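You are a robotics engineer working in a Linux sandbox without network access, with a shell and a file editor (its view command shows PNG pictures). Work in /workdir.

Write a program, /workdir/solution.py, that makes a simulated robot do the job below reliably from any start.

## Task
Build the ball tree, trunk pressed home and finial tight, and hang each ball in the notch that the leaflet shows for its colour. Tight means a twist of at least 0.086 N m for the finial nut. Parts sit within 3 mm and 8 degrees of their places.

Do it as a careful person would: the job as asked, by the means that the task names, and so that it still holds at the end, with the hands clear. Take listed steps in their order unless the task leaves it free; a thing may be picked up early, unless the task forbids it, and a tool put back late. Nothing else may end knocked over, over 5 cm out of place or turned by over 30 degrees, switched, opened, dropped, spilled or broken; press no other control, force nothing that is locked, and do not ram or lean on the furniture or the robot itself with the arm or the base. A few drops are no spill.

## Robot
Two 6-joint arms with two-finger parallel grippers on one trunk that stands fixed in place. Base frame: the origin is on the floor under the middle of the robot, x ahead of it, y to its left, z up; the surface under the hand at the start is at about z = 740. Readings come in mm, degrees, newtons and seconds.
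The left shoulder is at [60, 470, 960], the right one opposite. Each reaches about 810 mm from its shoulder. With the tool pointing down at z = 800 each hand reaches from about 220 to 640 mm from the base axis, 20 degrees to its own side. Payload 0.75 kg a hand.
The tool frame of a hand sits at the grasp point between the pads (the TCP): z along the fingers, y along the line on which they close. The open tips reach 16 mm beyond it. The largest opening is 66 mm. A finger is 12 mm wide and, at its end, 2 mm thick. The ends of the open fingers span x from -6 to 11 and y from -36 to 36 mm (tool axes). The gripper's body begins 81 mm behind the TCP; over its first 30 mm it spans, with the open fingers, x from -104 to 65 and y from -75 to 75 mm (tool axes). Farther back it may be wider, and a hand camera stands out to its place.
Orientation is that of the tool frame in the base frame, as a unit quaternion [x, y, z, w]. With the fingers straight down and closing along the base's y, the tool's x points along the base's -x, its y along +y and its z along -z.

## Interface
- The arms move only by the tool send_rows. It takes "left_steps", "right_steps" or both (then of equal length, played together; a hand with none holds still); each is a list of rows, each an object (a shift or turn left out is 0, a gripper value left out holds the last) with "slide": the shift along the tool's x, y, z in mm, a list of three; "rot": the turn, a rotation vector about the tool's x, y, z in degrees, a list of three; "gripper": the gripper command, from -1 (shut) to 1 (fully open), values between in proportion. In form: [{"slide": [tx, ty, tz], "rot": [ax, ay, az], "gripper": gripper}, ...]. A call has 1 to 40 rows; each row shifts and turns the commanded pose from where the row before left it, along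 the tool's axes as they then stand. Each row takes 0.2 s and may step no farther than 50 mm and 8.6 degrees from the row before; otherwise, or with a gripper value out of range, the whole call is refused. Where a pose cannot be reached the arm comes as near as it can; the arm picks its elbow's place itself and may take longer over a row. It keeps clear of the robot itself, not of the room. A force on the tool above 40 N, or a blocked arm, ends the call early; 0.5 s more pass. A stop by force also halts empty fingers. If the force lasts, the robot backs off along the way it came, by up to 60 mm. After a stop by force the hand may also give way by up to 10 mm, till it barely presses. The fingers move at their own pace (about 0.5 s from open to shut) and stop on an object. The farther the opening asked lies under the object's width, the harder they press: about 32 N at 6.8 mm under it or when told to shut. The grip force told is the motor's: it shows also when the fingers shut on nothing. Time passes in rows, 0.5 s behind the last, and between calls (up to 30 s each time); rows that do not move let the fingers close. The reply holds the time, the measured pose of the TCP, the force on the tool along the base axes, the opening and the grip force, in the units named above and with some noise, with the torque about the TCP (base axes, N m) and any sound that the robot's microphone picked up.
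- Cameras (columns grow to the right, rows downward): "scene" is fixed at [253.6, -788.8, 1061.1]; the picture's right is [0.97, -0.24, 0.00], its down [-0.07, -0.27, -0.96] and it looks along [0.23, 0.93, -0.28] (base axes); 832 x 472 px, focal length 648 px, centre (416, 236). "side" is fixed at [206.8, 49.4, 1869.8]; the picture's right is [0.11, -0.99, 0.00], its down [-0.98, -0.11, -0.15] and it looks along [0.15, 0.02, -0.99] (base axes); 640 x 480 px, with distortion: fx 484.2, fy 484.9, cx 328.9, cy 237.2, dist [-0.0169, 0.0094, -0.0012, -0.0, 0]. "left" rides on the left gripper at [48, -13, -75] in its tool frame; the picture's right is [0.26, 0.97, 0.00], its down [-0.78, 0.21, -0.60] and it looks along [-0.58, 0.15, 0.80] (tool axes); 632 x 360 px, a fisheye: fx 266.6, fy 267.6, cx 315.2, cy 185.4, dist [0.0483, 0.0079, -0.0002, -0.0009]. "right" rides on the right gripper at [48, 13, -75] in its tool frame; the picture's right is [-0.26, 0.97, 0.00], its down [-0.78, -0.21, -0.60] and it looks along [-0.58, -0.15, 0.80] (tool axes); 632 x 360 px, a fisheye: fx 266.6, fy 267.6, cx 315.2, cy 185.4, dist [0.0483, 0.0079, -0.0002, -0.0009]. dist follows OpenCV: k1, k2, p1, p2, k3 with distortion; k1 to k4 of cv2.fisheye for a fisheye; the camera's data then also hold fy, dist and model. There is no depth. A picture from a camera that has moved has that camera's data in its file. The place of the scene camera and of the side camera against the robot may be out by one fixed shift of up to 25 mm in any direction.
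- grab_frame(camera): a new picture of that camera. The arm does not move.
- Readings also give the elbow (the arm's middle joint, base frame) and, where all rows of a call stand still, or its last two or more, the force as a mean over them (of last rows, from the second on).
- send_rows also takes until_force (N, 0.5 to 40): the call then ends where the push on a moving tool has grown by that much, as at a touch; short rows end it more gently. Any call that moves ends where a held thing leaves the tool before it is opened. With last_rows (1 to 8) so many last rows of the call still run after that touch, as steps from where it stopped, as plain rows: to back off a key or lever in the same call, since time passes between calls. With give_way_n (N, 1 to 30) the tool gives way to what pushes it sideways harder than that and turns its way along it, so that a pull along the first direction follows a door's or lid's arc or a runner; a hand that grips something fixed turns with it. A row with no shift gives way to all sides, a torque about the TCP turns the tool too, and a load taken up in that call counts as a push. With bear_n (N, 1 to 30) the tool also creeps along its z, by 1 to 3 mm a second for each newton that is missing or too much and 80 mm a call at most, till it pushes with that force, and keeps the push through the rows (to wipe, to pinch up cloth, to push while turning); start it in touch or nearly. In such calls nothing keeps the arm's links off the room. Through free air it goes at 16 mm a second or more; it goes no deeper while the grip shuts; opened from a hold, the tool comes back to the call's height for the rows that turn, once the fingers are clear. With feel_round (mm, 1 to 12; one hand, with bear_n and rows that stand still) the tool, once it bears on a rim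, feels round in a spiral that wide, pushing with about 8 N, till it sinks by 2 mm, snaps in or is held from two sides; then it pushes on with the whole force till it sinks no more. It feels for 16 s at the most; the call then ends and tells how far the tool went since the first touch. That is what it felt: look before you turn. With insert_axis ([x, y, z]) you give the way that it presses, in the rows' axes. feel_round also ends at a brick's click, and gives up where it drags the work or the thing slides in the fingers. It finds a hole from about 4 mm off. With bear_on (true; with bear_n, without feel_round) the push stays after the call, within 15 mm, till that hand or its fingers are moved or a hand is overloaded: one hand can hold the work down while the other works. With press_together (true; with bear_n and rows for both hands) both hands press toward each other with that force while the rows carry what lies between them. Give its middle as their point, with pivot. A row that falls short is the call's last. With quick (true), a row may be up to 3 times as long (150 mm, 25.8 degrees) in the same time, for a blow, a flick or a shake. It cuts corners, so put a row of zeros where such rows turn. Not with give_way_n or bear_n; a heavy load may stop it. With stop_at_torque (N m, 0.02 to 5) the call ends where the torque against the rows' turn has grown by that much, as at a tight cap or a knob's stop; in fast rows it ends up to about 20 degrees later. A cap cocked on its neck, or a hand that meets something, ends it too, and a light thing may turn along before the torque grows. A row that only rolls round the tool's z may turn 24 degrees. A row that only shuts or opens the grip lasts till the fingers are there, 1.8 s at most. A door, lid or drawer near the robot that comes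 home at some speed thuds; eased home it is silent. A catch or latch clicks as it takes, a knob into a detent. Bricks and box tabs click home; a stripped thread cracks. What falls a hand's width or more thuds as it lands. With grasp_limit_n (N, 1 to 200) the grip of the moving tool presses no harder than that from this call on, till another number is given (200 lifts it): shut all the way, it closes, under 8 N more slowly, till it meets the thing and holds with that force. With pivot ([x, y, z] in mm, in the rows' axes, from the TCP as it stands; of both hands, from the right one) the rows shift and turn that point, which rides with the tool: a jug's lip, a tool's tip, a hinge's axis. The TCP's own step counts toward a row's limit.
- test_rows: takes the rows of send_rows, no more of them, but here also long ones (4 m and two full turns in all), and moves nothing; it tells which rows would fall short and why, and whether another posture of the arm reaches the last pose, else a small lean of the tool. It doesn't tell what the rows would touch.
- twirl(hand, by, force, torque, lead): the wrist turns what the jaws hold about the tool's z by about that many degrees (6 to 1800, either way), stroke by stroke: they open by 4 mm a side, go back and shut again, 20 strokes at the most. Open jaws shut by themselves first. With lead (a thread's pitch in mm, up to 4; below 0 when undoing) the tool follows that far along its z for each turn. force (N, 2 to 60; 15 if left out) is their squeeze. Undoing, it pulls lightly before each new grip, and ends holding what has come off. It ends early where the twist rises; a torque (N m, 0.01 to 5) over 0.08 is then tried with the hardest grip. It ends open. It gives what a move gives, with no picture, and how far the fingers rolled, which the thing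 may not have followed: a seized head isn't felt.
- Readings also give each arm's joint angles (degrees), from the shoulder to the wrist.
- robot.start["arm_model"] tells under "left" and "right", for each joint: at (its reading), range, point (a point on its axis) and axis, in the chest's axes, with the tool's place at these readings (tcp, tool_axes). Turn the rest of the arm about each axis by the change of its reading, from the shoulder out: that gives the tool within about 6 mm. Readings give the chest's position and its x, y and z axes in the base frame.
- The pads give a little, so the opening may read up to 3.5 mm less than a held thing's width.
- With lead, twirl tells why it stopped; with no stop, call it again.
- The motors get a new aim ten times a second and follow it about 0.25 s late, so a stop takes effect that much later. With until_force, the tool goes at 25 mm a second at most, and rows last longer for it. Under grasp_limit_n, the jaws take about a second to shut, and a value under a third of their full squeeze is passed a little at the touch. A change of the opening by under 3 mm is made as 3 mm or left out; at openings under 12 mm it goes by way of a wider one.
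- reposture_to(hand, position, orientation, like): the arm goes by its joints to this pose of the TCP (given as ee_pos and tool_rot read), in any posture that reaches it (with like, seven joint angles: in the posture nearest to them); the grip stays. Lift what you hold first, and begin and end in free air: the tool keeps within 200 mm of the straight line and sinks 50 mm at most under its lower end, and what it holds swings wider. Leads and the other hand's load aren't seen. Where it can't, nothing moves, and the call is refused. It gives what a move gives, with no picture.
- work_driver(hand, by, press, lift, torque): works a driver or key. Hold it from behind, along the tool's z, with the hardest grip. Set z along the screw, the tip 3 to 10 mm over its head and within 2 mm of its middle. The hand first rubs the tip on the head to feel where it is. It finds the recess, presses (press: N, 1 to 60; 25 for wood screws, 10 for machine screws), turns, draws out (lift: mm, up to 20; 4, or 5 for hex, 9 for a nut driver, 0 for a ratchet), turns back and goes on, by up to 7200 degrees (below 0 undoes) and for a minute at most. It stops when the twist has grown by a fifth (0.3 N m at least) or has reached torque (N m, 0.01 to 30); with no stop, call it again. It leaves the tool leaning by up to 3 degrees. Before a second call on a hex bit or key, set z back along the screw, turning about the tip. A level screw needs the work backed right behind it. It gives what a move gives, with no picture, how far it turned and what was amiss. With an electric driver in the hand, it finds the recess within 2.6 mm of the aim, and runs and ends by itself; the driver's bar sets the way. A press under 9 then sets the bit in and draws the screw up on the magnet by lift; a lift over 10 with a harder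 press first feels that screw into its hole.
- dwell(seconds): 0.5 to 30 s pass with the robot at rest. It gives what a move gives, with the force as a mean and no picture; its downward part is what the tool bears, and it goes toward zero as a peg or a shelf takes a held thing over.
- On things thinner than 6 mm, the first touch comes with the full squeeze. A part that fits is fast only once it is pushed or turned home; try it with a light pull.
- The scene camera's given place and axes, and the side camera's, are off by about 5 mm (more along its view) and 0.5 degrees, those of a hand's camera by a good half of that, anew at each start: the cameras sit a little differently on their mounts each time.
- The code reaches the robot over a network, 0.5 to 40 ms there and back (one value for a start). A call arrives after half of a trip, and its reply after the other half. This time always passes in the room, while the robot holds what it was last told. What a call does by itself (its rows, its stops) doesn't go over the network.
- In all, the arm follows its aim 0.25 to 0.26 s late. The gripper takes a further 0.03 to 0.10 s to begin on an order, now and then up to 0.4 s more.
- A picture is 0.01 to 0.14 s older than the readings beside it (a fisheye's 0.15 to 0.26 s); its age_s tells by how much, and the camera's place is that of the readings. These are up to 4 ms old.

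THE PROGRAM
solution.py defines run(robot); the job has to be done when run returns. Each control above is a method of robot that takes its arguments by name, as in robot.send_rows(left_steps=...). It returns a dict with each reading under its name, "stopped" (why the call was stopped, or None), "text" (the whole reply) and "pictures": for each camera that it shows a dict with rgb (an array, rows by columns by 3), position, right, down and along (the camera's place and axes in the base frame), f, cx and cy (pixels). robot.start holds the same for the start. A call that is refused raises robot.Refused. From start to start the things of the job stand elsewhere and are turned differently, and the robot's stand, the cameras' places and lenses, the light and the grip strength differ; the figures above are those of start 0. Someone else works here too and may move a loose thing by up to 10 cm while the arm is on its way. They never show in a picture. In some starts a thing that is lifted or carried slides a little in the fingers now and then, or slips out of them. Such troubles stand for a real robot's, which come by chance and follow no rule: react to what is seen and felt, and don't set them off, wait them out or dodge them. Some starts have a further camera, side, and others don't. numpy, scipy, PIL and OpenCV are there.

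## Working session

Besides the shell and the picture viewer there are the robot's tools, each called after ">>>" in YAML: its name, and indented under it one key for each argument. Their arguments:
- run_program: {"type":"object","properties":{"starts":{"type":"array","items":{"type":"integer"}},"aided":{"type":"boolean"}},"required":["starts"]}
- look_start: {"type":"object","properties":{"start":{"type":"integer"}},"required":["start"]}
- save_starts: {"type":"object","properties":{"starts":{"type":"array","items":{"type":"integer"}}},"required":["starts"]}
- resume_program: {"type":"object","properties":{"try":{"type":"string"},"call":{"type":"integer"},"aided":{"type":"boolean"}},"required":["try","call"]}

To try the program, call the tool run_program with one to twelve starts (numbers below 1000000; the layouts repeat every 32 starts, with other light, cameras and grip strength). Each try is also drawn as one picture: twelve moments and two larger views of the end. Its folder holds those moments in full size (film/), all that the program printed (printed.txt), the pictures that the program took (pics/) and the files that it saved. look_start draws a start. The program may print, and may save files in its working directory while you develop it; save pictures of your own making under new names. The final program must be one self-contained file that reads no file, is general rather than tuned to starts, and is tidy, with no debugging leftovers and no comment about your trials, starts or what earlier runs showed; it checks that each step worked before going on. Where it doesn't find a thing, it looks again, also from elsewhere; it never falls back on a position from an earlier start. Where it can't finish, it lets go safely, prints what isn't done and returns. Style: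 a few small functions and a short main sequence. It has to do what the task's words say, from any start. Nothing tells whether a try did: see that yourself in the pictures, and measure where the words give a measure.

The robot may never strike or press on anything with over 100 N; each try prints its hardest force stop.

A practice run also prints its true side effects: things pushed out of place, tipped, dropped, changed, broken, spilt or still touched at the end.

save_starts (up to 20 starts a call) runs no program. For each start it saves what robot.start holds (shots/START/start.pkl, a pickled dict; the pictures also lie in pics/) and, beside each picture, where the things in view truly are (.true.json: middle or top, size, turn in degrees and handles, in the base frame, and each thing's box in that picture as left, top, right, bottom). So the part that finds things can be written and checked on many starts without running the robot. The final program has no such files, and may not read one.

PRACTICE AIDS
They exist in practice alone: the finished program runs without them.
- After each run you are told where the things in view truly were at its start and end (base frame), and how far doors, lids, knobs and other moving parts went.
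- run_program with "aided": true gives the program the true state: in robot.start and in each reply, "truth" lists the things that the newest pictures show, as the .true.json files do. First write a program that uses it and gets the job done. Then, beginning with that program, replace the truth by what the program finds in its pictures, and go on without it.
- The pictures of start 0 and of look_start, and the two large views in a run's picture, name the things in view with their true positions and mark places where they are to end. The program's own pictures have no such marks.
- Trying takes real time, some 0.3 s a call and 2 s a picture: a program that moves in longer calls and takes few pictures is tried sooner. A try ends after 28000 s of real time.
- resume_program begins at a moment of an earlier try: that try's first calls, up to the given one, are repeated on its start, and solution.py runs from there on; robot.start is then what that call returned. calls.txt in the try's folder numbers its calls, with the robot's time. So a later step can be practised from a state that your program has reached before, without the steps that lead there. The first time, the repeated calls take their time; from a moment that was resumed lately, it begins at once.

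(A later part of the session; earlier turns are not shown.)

>>> run_program:
  starts: [1,2,5,9,14,15,17,23,25,28]
  aided: true

```text
start 1: the program ran to its end; ended at 308 s after 162 calls; force stops 0; side effects: none; picture: runs/024_start1/film.png
truly, at the start (base frame, mm): tree base middle [543.0, 203.0, 754.0], turned -151.0 degrees; notched arm middle [586.0, 363.0, 747.0], turned 7.0 degrees; green bead middle [693.0, 468.0, 756.0], turned 36.0 degrees; red ball middle [454.0, -176.0, 782.0], turned -27.0 degrees; red ball middle [615.0, -146.0, 782.0], turned -141.0 degrees; cream ball middle [566.0, 69.0, 782.0], turned -8.0 degrees; cream ball middle [381.0, 175.0, 782.0], turned -77.0 degrees; notched arm middle [400.0, 492.0, 747.0], turned 179.0 degrees; green bead middle [346.0, 370.0, 756.0], turned -121.0 degrees; blue ball middle [296.0, -21.0, 791.0], turned 2.0 degrees; blue ball middle [601.0, -14.0, 782.0], turned -62.0 degrees; yellow ball middle [365.0, -287.0, 756.0], turned -91.0 degrees; yellow ball middle [344.0, -183.0, 762.0], turned 89.0 degrees; tree trunk middle [419.0, 583.0, 856.0], turned -66.0 degrees; finial nut middle [295.0, 285.0, 753.0], turned -21.0 degrees; ball board middle [399.0, -54.0, 750.0], turned -88.0 degrees
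truly, at the end (base frame, mm): tree base middle [543.0, 203.0, 754.0], turned -151.0 degrees; notched arm middle [586.0, 363.0, 747.0], turned 7.0 degrees; green bead middle [693.0, 468.0, 756.0], turned 36.0 degrees; red ball middle [454.0, -176.0, 782.0], turned -27.0 degrees; red ball middle [615.0, -146.0, 782.0], turned -141.0 degrees; cream ball middle [566.0, 69.0, 782.0], turned -8.0 degrees; cream ball middle [381.0, 175.0, 782.0], turned -77.0 degrees; notched arm middle [400.0, 492.0, 747.0], turned 179.0 degrees; green bead middle [346.0, 370.0, 756.0], turned -121.0 degrees; blue ball middle [296.0, -21.0, 791.0], turned 2.0 degrees; blue ball middle [601.0, -14.0, 782.0], turned -62.0 degrees; yellow ball middle [365.0, -287.0, 756.0], turned -91.0 degrees; yellow ball middle [344.0, -183.0, 762.0], turned 89.0 degrees; tree trunk middle [419.0, 583.0, 856.0], turned -66.0 degrees; finial nut middle [295.0, 285.0, 753.0], turned -21.0 degrees; trunk block middle [419.0, 583.0, 753.0], turned -66.0 degrees

start 2: the program ran to its end; ended at 303 s after 165 calls; force stops 0; side effects: none; picture: runs/024_start2/film.png
truly, at the start (base frame, mm): tree base middle [431.0, 263.0, 754.0], turned -10.0 degrees; notched arm middle [520.0, 436.0, 747.0], turned 7.0 degrees; green bead middle [250.0, 588.0, 756.0], turned -156.0 degrees; red ball middle [282.0, 164.0, 782.0], turned -109.0 degrees; red ball middle [464.0, -162.0, 782.0], turned -14.0 degrees; cream ball middle [252.0, -175.0, 782.0], turned -15.0 degrees; cream ball middle [384.0, -163.0, 782.0], turned -167.0 degrees; notched arm middle [466.0, 499.0, 747.0], turned 2.0 degrees; green bead middle [285.0, 657.0, 756.0], turned 91.0 degrees; blue ball middle [505.0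, 120.0, 756.0], turned -90.0 degrees; blue ball middle [570.0, 153.0, 782.0], turned -47.0 degrees; yellow ball middle [586.0, 321.0, 782.0], turned -27.0 degrees; yellow ball middle [562.0, 35.0, 782.0], turned 90.0 degrees; tree trunk middle [431.0, 608.0, 856.0], turned -116.0 degrees; finial nut middle [226.0, 248.0, 753.0], turned -95.0 degrees; ball board middle [371.0, -14.0, 750.0], turned -90.0 degrees
truly, at the end (base frame, mm): tree base middle [431.0, 263.0, 754.0], turned -10.0 degrees; notched arm middle [520.0, 436.0, 747.0], turned 7.0 degrees; green bead middle [250.0, 588.0, 756.0], turned -156.0 degrees; red ball middle [282.0, 164.0, 782.0], turned -109.0 degrees; red ball middle [464.0, -162.0, 782.0], turned -14.0 degrees; cream ball middle [252.0, -175.0, 782.0], turned -15.0 degrees; cream ball middle [384.0, -163.0, 782.0], turned -167.0 degrees; notched arm middle [466.0, 499.0, 747.0], turned 2.0 degrees; green bead middle [285.0, 657.0, 756.0], turned 91.0 degrees; blue ball middle [505.0, 120.0, 756.0], turned -90.0 degrees; blue ball middle [570.0, 153.0, 782.0], turned -47.0 degrees; yellow ball middle [586.0, 321.0, 782.0], turned -27.0 degrees; yellow ball middle [562.0, 35.0, 782.0], turned 90.0 degrees; tree trunk middle [431.0, 608.0, 856.0], turned -116.0 degrees; finial nut middle [226.0, 248.0, 753.0], turned -95.0 degrees; trunk block middle [431.0, 608.0, 753.0], turned -116.0 degrees

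start 5: the program ran to its end; ended at 309 s after 164 calls; force stops 0; side effects: none; picture: runs/024_start5/film.png
truly, at the start (base frame, mm): tree base middle [452.0, 287.0, 754.0], turned 103.0 degrees; notched arm middle [631.0, 495.0, 747.0], turned -87.0 degrees; green bead middle [373.0, 551.0, 756.0], turned 66.0 degrees; red ball middle [287.0, 361.0, 782.0], turned -50.0 degrees; red ball middle [613.0, 286.0, 782.0], turned -139.0 degrees; cream ball middle [516.0, -145.0, 782.0], turned -10.0 degrees; cream ball middle [440.0, -153.0, 782.0], turned 136.0 degrees; notched arm middle [454.0, 711.0, 747.0], turned 171.0 degrees; green bead middle [485.0, 512.0, 756.0], turned -101.0 degrees; blue ball middle [629.0, -62.0, 757.0], turned -14.0 degrees; blue ball middle [467.0, 126.0, 782.0], turned 124.0 degrees; yellow ball middle [313.0, -134.0, 759.0], turned 177.0 degrees; yellow ball middle [365.0, 153.0, 782.0], turned -111.0 degrees; tree trunk middle [495.0, 615.0, 856.0], turned -90.0 degrees; finial nut middle [322.0, 429.0, 753.0], turned 89.0 degrees; ball board middle [412.0, -1.0, 750.0], turned -91.0 degrees
truly, at the end (base frame, mm): tree base middle [452.0, 287.0, 754.0], turned 103.0 degrees; notched arm middle [631.0, 495.0, 747.0], turned -87.0 degrees; green bead middle [373.0, 551.0, 756.0], turned 66.0 degrees; red ball middle [287.0, 361.0, 782.0], turned -50.0 degrees; red ball middle [613.0, 286.0, 782.0], turned -139.0 degrees; cream ball middle [516.0, -145.0, 782.0], turned -10.0 degrees; cream ball middle [440.0, -153.0, 782.0], turned 136.0 degrees; notched arm middle [454.0, 711.0, 747.0], turned 171.0 degrees; green bead middle [485.0, 512.0, 756.0], turned -101.0 degrees; blue ball middle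 [629.0, -62.0, 757.0], turned -14.0 degrees; blue ball middle [467.0, 126.0, 782.0], turned 124.0 degrees; yellow ball middle [313.0, -134.0, 759.0], turned 177.0 degrees; yellow ball middle [365.0, 153.0, 782.0], turned -111.0 degrees; tree trunk middle [495.0, 615.0, 856.0], turned -90.0 degrees; finial nut middle [322.0, 429.0, 753.0], turned 89.0 degrees; trunk block middle [495.0, 615.0, 753.0], turned -90.0 degrees

start 9: the program ran to its end; ended at 303 s after 164 calls; force stops 0; side effects: none; picture: runs/024_start9/film.png
truly, at the start (base frame, mm): tree base middle [488.0, 136.0, 754.0], turned 25.0 degrees; notched arm middle [291.0, 173.0, 747.0], turned -97.0 degrees; green bead middle [351.0, 449.0, 756.0], turned -167.0 degrees; red ball middle [358.0, -244.0, 761.0], turned -113.0 degrees; red ball middle [567.0, -77.0, 782.0], turned 77.0 degrees; cream ball middle [403.0, -48.0, 782.0], turned -128.0 degrees; cream ball middle [332.0, -265.0, 782.0], turned -175.0 degrees; notched arm middle [417.0, 362.0, 747.0], turned 4.0 degrees; green bead middle [255.0, 476.0, 756.0], turned -101.0 degrees; blue ball middle [248.0, -299.0, 782.0], turned -104.0 degrees; blue ball middle [475.0, -8.0, 782.0], turned -14.0 degrees; yellow ball middle [318.0, -42.0, 782.0], turned 68.0 degrees; yellow ball middle [557.0, -263.0, 782.0], turned -168.0 degrees; tree trunk middle [462.0, 467.0, 856.0], turned -119.0 degrees; finial nut middle [337.0, 548.0, 753.0], turned -29.0 degrees; ball board middle [370.0, -160.0, 750.0], turned -90.0 degrees
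truly, at the end (base frame, mm): tree base middle [488.0, 136.0, 754.0], turned 25.0 degrees; notched arm middle [291.0, 173.0, 747.0], turned -97.0 degrees; green bead middle [351.0, 449.0, 756.0], turned -167.0 degrees; red ball middle [358.0, -244.0, 761.0], turned -113.0 degrees; red ball middle [567.0, -77.0, 782.0], turned 77.0 degrees; cream ball middle [403.0, -48.0, 782.0], turned -128.0 degrees; cream ball middle [332.0, -265.0, 782.0], turned -175.0 degrees; notched arm middle [417.0, 362.0, 747.0], turned 4.0 degrees; green bead middle [255.0, 476.0, 756.0], turned -101.0 degrees; blue ball middle [248.0, -299.0, 782.0], turned -104.0 degrees; blue ball middle [475.0, -8.0, 782.0], turned -14.0 degrees; yellow ball middle [318.0, -42.0, 782.0], turned 68.0 degrees; yellow ball middle [557.0, -263.0, 782.0], turned -168.0 degrees; tree trunk middle [462.0, 467.0, 856.0], turned -119.0 degrees; finial nut middle [337.0, 548.0, 753.0], turned -29.0 degrees; trunk block middle [462.0, 467.0, 753.0], turned -119.0 degrees

start 14: the program ran to its end; ended at 314 s after 169 calls; force stops 0; side effects: none; picture: runs/024_start14/film.png
truly, at the start (base frame, mm): tree base middle [452.0, 200.0, 754.0], turned 172.0 degrees; notched arm middle [460.0, 364.0, 747.0], turned 168.0 degrees; green bead middle [270.0, 572.0, 756.0], turned -43.0 degrees; red ball middle [598.0, 151.0, 782.0], turned -150.0 degrees; red ball middle [505.0, 59.0, 782.0], turned 34.0 degrees; cream ball middle [419.0, 45.0, 782.0], turned -177.0 degrees; cream ball middle [454.0, -206.0, 756.0], turned -82.0 degrees; notched arm middle [406.0, 459.0, 747.0], turned 5.0 degrees; green bead middle [540.0, 667.0, 756.0], turned 80.0 degrees; blue ball middle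 [349.0, -185.0, 782.0], turned 156.0 degrees; blue ball middle [576.0, -44.0, 782.0], turned -79.0 degrees; yellow ball middle [251.0, -201.0, 756.0], turned -83.0 degrees; yellow ball middle [241.0, 142.0, 782.0], turned -44.0 degrees; tree trunk middle [441.0, 557.0, 856.0], turned -93.0 degrees; finial nut middle [553.0, 538.0, 753.0], turned -60.0 degrees; ball board middle [349.0, -61.0, 750.0], turned -89.0 degrees
truly, at the end (base frame, mm): tree base middle [452.0, 200.0, 754.0], turned 172.0 degrees; notched arm middle [460.0, 364.0, 747.0], turned 168.0 degrees; green bead middle [270.0, 572.0, 756.0], turned -43.0 degrees; red ball middle [598.0, 151.0, 782.0], turned -150.0 degrees; red ball middle [505.0, 59.0, 782.0], turned 34.0 degrees; cream ball middle [419.0, 45.0, 782.0], turned -177.0 degrees; cream ball middle [454.0, -206.0, 756.0], turned -82.0 degrees; notched arm middle [406.0, 459.0, 747.0], turned 5.0 degrees; green bead middle [540.0, 667.0, 756.0], turned 80.0 degrees; blue ball middle [349.0, -185.0, 782.0], turned 156.0 degrees; blue ball middle [576.0, -44.0, 782.0], turned -79.0 degrees; yellow ball middle [251.0, -201.0, 756.0], turned -83.0 degrees; yellow ball middle [241.0, 142.0, 782.0], turned -44.0 degrees; tree trunk middle [441.0, 557.0, 856.0], turned -93.0 degrees; finial nut middle [553.0, 538.0, 753.0], turned -60.0 degrees; trunk block middle [441.0, 557.0, 753.0], turned -93.0 degrees

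start 15: the program ran to its end; ended at 317 s after 168 calls; force stops 0; side effects: none; picture: runs/024_start15/film.png
truly, at the start (base frame, mm): tree base middle [323.0, 207.0, 754.0], turned -119.0 degrees; notched arm middle [469.0, 376.0, 747.0], turned 178.0 degrees; green bead middle [376.0, 586.0, 756.0], turned -54.0 degrees; red ball middle [540.0, 212.0, 782.0], turned 169.0 degrees; red ball middle [460.0, 133.0, 782.0], turned -94.0 degrees; cream ball middle [373.0, 88.0, 757.0], turned 51.0 degrees; cream ball middle [305.0, -186.0, 782.0], turned -81.0 degrees; notched arm middle [389.0, 465.0, 747.0], turned -5.0 degrees; green bead middle [287.0, 587.0, 756.0], turned 160.0 degrees; blue ball middle [260.0, 65.0, 782.0], turned -47.0 degrees; blue ball middle [455.0, -174.0, 782.0], turned -12.0 degrees; yellow ball middle [471.0, 218.0, 782.0], turned 20.0 degrees; yellow ball middle [633.0, 132.0, 782.0], turned -98.0 degrees; tree trunk middle [512.0, 584.0, 856.0], turned -70.0 degrees; finial nut middle [252.0, 367.0, 753.0], turned 85.0 degrees; ball board middle [358.0, -51.0, 750.0], turned -88.0 degrees
truly, at the end (base frame, mm): tree base middle [323.0, 207.0, 754.0], turned -119.0 degrees; notched arm middle [469.0, 376.0, 747.0], turned 178.0 degrees; green bead middle [376.0, 586.0, 756.0], turned -54.0 degrees; red ball middle [540.0, 212.0, 782.0], turned 169.0 degrees; red ball middle [460.0, 133.0, 782.0], turned -94.0 degrees; cream ball middle [373.0, 88.0, 757.0], turned 51.0 degrees; cream ball middle [305.0, -186.0, 782.0], turned -81.0 degrees; notched arm middle [389.0, 465.0, 747.0], turned -5.0 degrees; green bead middle [287.0, 587.0, 756.0], turned 160.0 degrees; blue ball middle [260.0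, 65.0, 782.0], turned -47.0 degrees; blue ball middle [455.0, -174.0, 782.0], turned -12.0 degrees; yellow ball middle [471.0, 218.0, 782.0], turned 20.0 degrees; yellow ball middle [633.0, 132.0, 782.0], turned -98.0 degrees; tree trunk middle [512.0, 584.0, 856.0], turned -70.0 degrees; finial nut middle [252.0, 367.0, 753.0], turned 85.0 degrees; trunk block middle [512.0, 584.0, 753.0], turned -70.0 degrees

start 17: the program ran to its end; ended at 302 s after 168 calls; force stops 0; side effects: none; picture: runs/024_start17/film.png
truly, at the start (base frame, mm): tree base middle [367.0, 217.0, 754.0], turned 108.0 degrees; notched arm middle [329.0, 351.0, 747.0], turned 2.0 degrees; green bead middle [216.0, 628.0, 756.0], turned -119.0 degrees; red ball middle [281.0, -254.0, 782.0], turned -105.0 degrees; red ball middle [244.0, 59.0, 782.0], turned 132.0 degrees; cream ball middle [248.0, -224.0, 758.0], turned -103.0 degrees; cream ball middle [218.0, -146.0, 791.0], turned 0.0 degrees; notched arm middle [345.0, 424.0, 747.0], turned 4.0 degrees; green bead middle [533.0, 409.0, 756.0], turned -85.0 degrees; blue ball middle [311.0, 70.0, 782.0], turned -180.0 degrees; blue ball middle [453.0, 23.0, 782.0], turned -17.0 degrees; yellow ball middle [510.0, 270.0, 782.0], turned 0.0 degrees; yellow ball middle [488.0, -159.0, 782.0], turned 59.0 degrees; tree trunk middle [345.0, 514.0, 856.0], turned -88.0 degrees; finial nut middle [207.0, 271.0, 753.0], turned -97.0 degrees; ball board middle [320.0, -110.0, 750.0], turned -90.0 degrees
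truly, at the end (base frame, mm): tree base middle [367.0, 217.0, 754.0], turned 108.0 degrees; notched arm middle [329.0, 351.0, 747.0], turned 2.0 degrees; green bead middle [216.0, 628.0, 756.0], turned -119.0 degrees; red ball middle [281.0, -254.0, 782.0], turned -105.0 degrees; red ball middle [244.0, 59.0, 782.0], turned 132.0 degrees; cream ball middle [248.0, -224.0, 758.0], turned -103.0 degrees; cream ball middle [218.0, -146.0, 791.0], turned 0.0 degrees; notched arm middle [345.0, 424.0, 747.0], turned 4.0 degrees; green bead middle [533.0, 409.0, 756.0], turned -85.0 degrees; blue ball middle [311.0, 70.0, 782.0], turned -180.0 degrees; blue ball middle [453.0, 23.0, 782.0], turned -17.0 degrees; yellow ball middle [510.0, 270.0, 782.0], turned 0.0 degrees; yellow ball middle [488.0, -159.0, 782.0], turned 59.0 degrees; tree trunk middle [345.0, 514.0, 856.0], turned -88.0 degrees; finial nut middle [207.0, 271.0, 753.0], turned -97.0 degrees; trunk block middle [345.0, 514.0, 753.0], turned -88.0 degrees

start 23: the program ran to its end; ended at 291 s after 164 calls; force stops 0; side effects: none; picture: runs/024_start23/film.png
truly, at the start (base frame, mm): tree base middle [472.0, 110.0, 754.0], turned -48.0 degrees; notched arm middle [444.0, 279.0, 747.0], turned -6.0 degrees; green bead middle [248.0, 509.0, 756.0], turned -131.0 degrees; red ball middle [325.0, 101.0, 782.0], turned 122.0 degrees; red ball middle [535.0, -240.0, 782.0], turned -2.0 degrees; cream ball middle [308.0, -286.0, 756.0], turned -101.0 degrees; cream ball middle [477.0, -28.0, 782.0], turned -84.0 degrees; notched arm middle [347.0, 349.0, 747.0], turned 2.0 degrees; green bead middle [272.0, 433.0, 756.0], turned 95.0 degrees; blue ball middle [434.0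, -291.0, 759.0], turned 179.0 degrees; blue ball middle [222.0, -272.0, 759.0], turned 176.0 degrees; yellow ball middle [545.0, -79.0, 782.0], turned 3.0 degrees; yellow ball middle [250.0, 72.0, 782.0], turned -114.0 degrees; tree trunk middle [385.0, 449.0, 856.0], turned -114.0 degrees; finial nut middle [434.0, 591.0, 753.0], turned 46.0 degrees; ball board middle [349.0, -148.0, 750.0], turned -94.0 degrees
truly, at the end (base frame, mm): tree base middle [472.0, 110.0, 754.0], turned -48.0 degrees; notched arm middle [444.0, 279.0, 747.0], turned -6.0 degrees; green bead middle [248.0, 509.0, 756.0], turned -131.0 degrees; red ball middle [325.0, 101.0, 782.0], turned 122.0 degrees; red ball middle [535.0, -240.0, 782.0], turned -2.0 degrees; cream ball middle [308.0, -286.0, 756.0], turned -101.0 degrees; cream ball middle [477.0, -28.0, 782.0], turned -84.0 degrees; notched arm middle [347.0, 349.0, 747.0], turned 2.0 degrees; green bead middle [272.0, 433.0, 756.0], turned 95.0 degrees; blue ball middle [434.0, -291.0, 759.0], turned 179.0 degrees; blue ball middle [222.0, -272.0, 759.0], turned 176.0 degrees; yellow ball middle [545.0, -79.0, 782.0], turned 3.0 degrees; yellow ball middle [250.0, 72.0, 782.0], turned -114.0 degrees; tree trunk middle [385.0, 449.0, 856.0], turned -114.0 degrees; finial nut middle [434.0, 591.0, 753.0], turned 46.0 degrees; trunk block middle [385.0, 449.0, 753.0], turned -114.0 degrees

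start 25: the program ran to its end; ended at 308 s after 167 calls; force stops 0; side effects: none; picture: runs/024_start25/film.png
truly, at the start (base frame, mm): tree base middle [405.0, 110.0, 754.0], turned -45.0 degrees; notched arm middle [538.0, 272.0, 747.0], turned -179.0 degrees; green bead middle [339.0, 259.0, 756.0], turned 109.0 degrees; red ball middle [546.0, -14.0, 782.0], turned 4.0 degrees; red ball middle [408.0, -310.0, 782.0], turned 58.0 degrees; cream ball middle [439.0, -24.0, 757.0], turned -62.0 degrees; cream ball middle [350.0, -33.0, 782.0], turned -79.0 degrees; notched arm middle [640.0, 455.0, 747.0], turned -81.0 degrees; green bead middle [333.0, 349.0, 756.0], turned 125.0 degrees; blue ball middle [257.0, 114.0, 782.0], turned 158.0 degrees; blue ball middle [262.0, -22.0, 782.0], turned 117.0 degrees; yellow ball middle [484.0, -303.0, 782.0], turned -22.0 degrees; yellow ball middle [296.0, -298.0, 782.0], turned -27.0 degrees; tree trunk middle [444.0, 475.0, 856.0], turned -86.0 degrees; finial nut middle [265.0, 418.0, 753.0], turned 167.0 degrees; ball board middle [370.0, -160.0, 750.0], turned -90.0 degrees
truly, at the end (base frame, mm): tree base middle [405.0, 110.0, 754.0], turned -45.0 degrees; notched arm middle [538.0, 272.0, 747.0], turned -179.0 degrees; green bead middle [339.0, 259.0, 756.0], turned 109.0 degrees; red ball middle [546.0, -14.0, 782.0], turned 4.0 degrees; red ball middle [408.0, -310.0, 782.0], turned 58.0 degrees; cream ball middle [439.0, -24.0, 757.0], turned -62.0 degrees; cream ball middle [350.0, -33.0, 782.0], turned -79.0 degrees; notched arm middle [640.0, 455.0, 747.0], turned -81.0 degrees; green bead middle [333.0, 349.0, 756.0], turned 125.0 degrees; blue ball middle [257.0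, 114.0, 782.0], turned 158.0 degrees; blue ball middle [262.0, -22.0, 782.0], turned 117.0 degrees; yellow ball middle [484.0, -303.0, 782.0], turned -22.0 degrees; yellow ball middle [296.0, -298.0, 782.0], turned -27.0 degrees; tree trunk middle [444.0, 475.0, 856.0], turned -86.0 degrees; finial nut middle [265.0, 418.0, 753.0], turned 167.0 degrees; trunk block middle [444.0, 475.0, 753.0], turned -86.0 degrees

start 28: the program ran to its end; ended at 306 s after 168 calls; force stops 0; side effects: none; picture: runs/024_start28/film.png
truly, at the start (base frame, mm): tree base middle [346.0, 209.0, 754.0], turned 4.0 degrees; notched arm middle [444.0, 346.0, 747.0], turned -5.0 degrees; green bead middle [376.0, 480.0, 756.0], turned -171.0 degrees; red ball middle [264.0, 75.0, 782.0], turned 177.0 degrees; red ball middle [414.0, 74.0, 782.0], turned -18.0 degrees; cream ball middle [342.0, 24.0, 782.0], turned 105.0 degrees; cream ball middle [435.0, -1.0, 782.0], turned -125.0 degrees; notched arm middle [383.0, 414.0, 747.0], turned 0.0 degrees; green bead middle [253.0, 498.0, 756.0], turned 89.0 degrees; blue ball middle [461.0, -242.0, 782.0], turned 0.0 degrees; blue ball middle [566.0, -147.0, 782.0], turned 65.0 degrees; yellow ball middle [627.0, 188.0, 782.0], turned -87.0 degrees; yellow ball middle [528.0, 81.0, 782.0], turned -22.0 degrees; tree trunk middle [525.0, 492.0, 856.0], turned -89.0 degrees; finial nut middle [450.0, 615.0, 753.0], turned 11.0 degrees; ball board middle [370.0, -110.0, 750.0], turned -90.0 degrees
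truly, at the end (base frame, mm): tree base middle [346.0, 209.0, 754.0], turned 4.0 degrees; notched arm middle [444.0, 346.0, 747.0], turned -5.0 degrees; green bead middle [376.0, 480.0, 756.0], turned -171.0 degrees; red ball middle [264.0, 75.0, 782.0], turned 177.0 degrees; red ball middle [414.0, 74.0, 782.0], turned -18.0 degrees; cream ball middle [342.0, 24.0, 782.0], turned 105.0 degrees; cream ball middle [435.0, -1.0, 782.0], turned -125.0 degrees; notched arm middle [383.0, 414.0, 747.0], turned 0.0 degrees; green bead middle [253.0, 498.0, 756.0], turned 89.0 degrees; blue ball middle [461.0, -242.0, 782.0], turned 0.0 degrees; blue ball middle [566.0, -147.0, 782.0], turned 65.0 degrees; yellow ball middle [627.0, 188.0, 782.0], turned -87.0 degrees; yellow ball middle [528.0, 81.0, 782.0], turned -22.0 degrees; tree trunk middle [525.0, 492.0, 856.0], turned -89.0 degrees; finial nut middle [450.0, 615.0, 753.0], turned 11.0 degrees; trunk block middle [525.0, 492.0, 753.0], turned -89.0 degrees
```

```bash
cd /workdir; cat runs/024*/out.txt | grep -v 'time\|skip right 0 -12' | cut -c1-200
```

```text
[49] skip left 0 -12 0
[49] skip left 0 -12 0
[49] skip left 0 -12 0
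```

```bash
cd /workdir; ls; ls src dev runs; wc -l src/*.py dev/*.py; cat src/10_geometry.py src/20_camera.py
```

```text
dev
old
pics
runs
shots
solution.py
src
start0
truth0.json
v
dev:
__pycache__
lib.py
mont.py

runs:
003_start5
004_start0
005_start0
006_start0
007_start0
007_start1
007_start2
007_start4
008_start2
009_start1
010_start1
011_start1
012_start1
013_start4
014_start4
015_start4
016_start4
017_start4
018_start4
019_start4
020_start4
021_start4
022_start4
023_start0
023_start13
024_start1
024_start14
024_start15
024_start17
024_start2
024_start23
024_start25
024_start28
024_start5
024_start9

src:
10_geometry.py
20_camera.py
30_outlines.py
32_fit.py
35_things.py
40_hand.py
  140 src/10_geometry.py
   43 src/20_camera.py
  148 src/30_outlines.py
   61 src/32_fit.py
   89 src/35_things.py
  187 src/40_hand.py
   90 dev/lib.py
   14 dev/mont.py
  772 total
"""Builds the ball tree and hangs its balls.

Lengths are in mm and angles in degrees. A pose is a 4 x 4 matrix; most functions also take arrays of poses.
"""
import itertools
from functools import cached_property

import cv2
import numpy as np
from scipy.optimize import least_squares
from scipy.spatial import cKDTree
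from scipy.spatial.transform import Rotation

X, Y, Z = np.eye(3)
FLAT = X + Y
TABLE = 740.0
inverse = np.linalg.inv


class Trouble(Exception):
    """A step did not work."""


# ---------------------------------------------------------------- geometry

def norm(v):
    return np.sqrt(np.square(v).sum(-1))


def unit(v):
    return np.asarray(v, float) / (norm(v)[..., None] + 1e-12)


def heading(v):
    return np.degrees(np.arctan2(v[..., 1], v[..., 0]))


def angle(a, b):
    return np.degrees(np.arccos(np.clip((unit(a) * unit(b)).sum(-1), -1, 1)))


def at(pose):
    return pose[..., :3, 3]


def axis(pose, k):
    return pose[..., :3, k]


def shift(v):
    pose = np.tile(np.eye(4), np.shape(v)[:-1] + (1, 1))
    pose[..., :3, 3] = v
    return pose


def turn(vector):
    pose = shift(np.zeros(np.shape(vector)))
    matrices = Rotation.from_rotvec(np.reshape(vector, (-1, 3)), degrees=True).as_matrix()
    pose[..., :3, :3] = matrices.reshape(np.shape(vector) + (3,))
    return pose


def about(line, degrees):
    return turn(np.multiply.outer(degrees, line))


def turn_vector(pose):
    return Rotation.from_matrix(pose[..., :3, :3]).as_rotvec(degrees=True)


def put_at(pose, place):
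    return shift(place - at(pose)) @ pose


def frame(z, x):
    """The rotation with this z axis and an x axis near the given one."""
    y = unit(np.cross(z, x))
    pose = shift(0 * y)
    pose[..., :3, :3] = np.stack(np.broadcast_arrays(np.cross(y, unit(z)), y, unit(z)), -1)
    return pose


def placed(pose, points):
    origin = at(pose) if np.ndim(points) == 1 else at(pose)[..., None, :]
    return points @ pose[..., :3, :3].swapaxes(-1, -2) + origin


def product(*sets):
    """Every chain of one pose from each set."""
    poses = np.eye(4)[None]
    for more in sets:
        poses = (poses[:, None] @ np.reshape(more, (-1, 4, 4))).reshape(-1, 4, 4)
    return poses


def between(a, b, step=25, swing=6):
    """Poses along the straight way from a (left out) to b."""
    spin = turn_vector(inverse(a) @ b)
    n = int(max(norm(at(b) - at(a)) / step, norm(spin) / swing)) + 1
    t = np.arange(1, n + 1) / n
    return shift(np.outer(t, at(b) - at(a))) @ a @ about(spin, t)


def downward(yaw, lean=0, roll=0):
    """Fingers down, leaning toward the heading yaw; without roll the camera is on the lower side."""
    return product(about(Z, yaw), about(Y, 180 - np.array(lean)), about(Z, roll)).squeeze()


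def spokes(n):
    return axis(about(Z, np.arange(n) * 360 / n), 0)


# ---------------------------------------------------------------- the arms

SHOULDER = {"left": np.array([60, 470, 960.0]), "right": np.array([60, -470, 960.0])}
JOINT_SIGN = {"left": np.array([-1, 1, 1, -1, 1, -1]), "right": np.ones(6)}
JOINT_LOW = np.array([-120, -90, 27, -150, 10, -163])
JOINT_HIGH = np.array([120, 63, 165, 150, 116, 163])
ELBOW, FOREARM, WRIST = np.array([59.55, 0, 300]), 300.0, 200.0


def elbow_pose(q):
    return about(Z, q[..., 0]) @ about(Y, q[..., 1]) @ shift(ELBOW) @ about(Y, q[..., 2])


def forward(q):
    """The pose of the tool, seen from the shoulder."""
    wrist = elbow_pose(q) @ shift(Z * FOREARM)
    return wrist @ about(Z, q[..., 3]) @ about(Y, q[..., 4]) @ about(Z, q[..., 5]) @ shift(Z * WRIST)


def backward(pose):
    """The joint angles for a pose seen from the shoulder. Beyond its reach the arm is stretched."""
    w, upper = at(pose) - axis(pose, 2) * WRIST, norm(ELBOW)
    bend = np.arccos(np.clip((norm(w) ** 2 - upper ** 2 - FOREARM ** 2) / (2 * upper * FOREARM), -1, 1))
    rise = np.arctan2(norm(w * FLAT), w[..., 2]) - np.arctan2(FOREARM * np.sin(bend), upper + FOREARM * np.cos(bend))
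    bend, rise, crank = np.degrees(bend), np.degrees(rise), heading(ELBOW[::-2])
    wrist = about(Y, -rise - bend) @ about(Z, -heading(w)) @ pose
    return np.stack([heading(w), rise - crank, bend + crank, heading(axis(wrist, 2)), angle(axis(wrist, 2), Z),
                     heading(wrist[..., 2, :2] * [-1, 1])], -1)


# ---------------------------------------------------------------- pictures

CHANNELS = np.array([[1 / 3, 1 / 3, 1 / 3], [1, 0, -1], [-.5, 1, -.5]], np.float32)


def sample(image, uv, outside=0):
    flat = uv.reshape(-1, 2).astype(np.float32)
    padded = np.concatenate([flat, np.zeros((256 - len(flat) % 256, 2), np.float32)]).reshape(-1, 256, 2)
    found = cv2.remap(image, padded, None, cv2.INTER_LINEAR, borderMode=cv2.BORDER_CONSTANT, borderValue=outside)
    return found.reshape(padded.size // 2, -1)[:len(flat)].reshape(uv.shape[:-1] + image.shape[2:])


class View:
    """A picture from a hand's fisheye camera, with the joint readings at which it was taken."""

    def __init__(self, picture, hand):
        self.focal = np.array([picture["f"], picture["fy"]])
        self.centre = np.array([picture["cx"], picture["cy"]])
        self.bend = np.r_[np.array(picture["dist"])[::-1], 1]
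        u, _, v = np.linalg.svd(np.array([picture["right"], picture["down"], picture["along"]]).T)
        camera = shift(np.array(picture["position"]) - SHOULDER[hand.side])
        camera[:3, :3] = u @ v
        self.hand, self.q = hand, backward(camera @ inverse(hand.lens))
        self.place()
        self.rgb = cv2.GaussianBlur(picture["rgb"].astype(np.float32), (0, 0), .6)
        self.channels = self.rgb @ CHANNELS.T
        soft = cv2.GaussianBlur(self.rgb, (0, 0), 1)
        dark = ((soft.max(2) < 75) & (np.ptp(soft, axis=2) < 18)).astype(np.uint8)
        _, label, stats, _ = cv2.connectedComponentsWithStats(dark)
        self.hidden = cv2.dilate(dark * (stats[label, 4] > 1500), np.ones((5, 5), np.uint8)).astype(np.float32)

    def place(self):
        self.tool = self.hand.true_pose(self.q)
        self.camera = self.tool @ self.hand.true_lens()
        self.eye = at(self.camera)

    def project(self, points):
        local = (points - self.eye) @ self.camera[:3, :3]
        r = norm(local[..., :2]) + 1e-9
        t = np.minimum(np.arctan2(r, local[..., 2]), 1.6)
        return local[..., :2] * (t * np.polyval(self.bend, t * t) / r)[..., None] * self.focal + self.centre
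```

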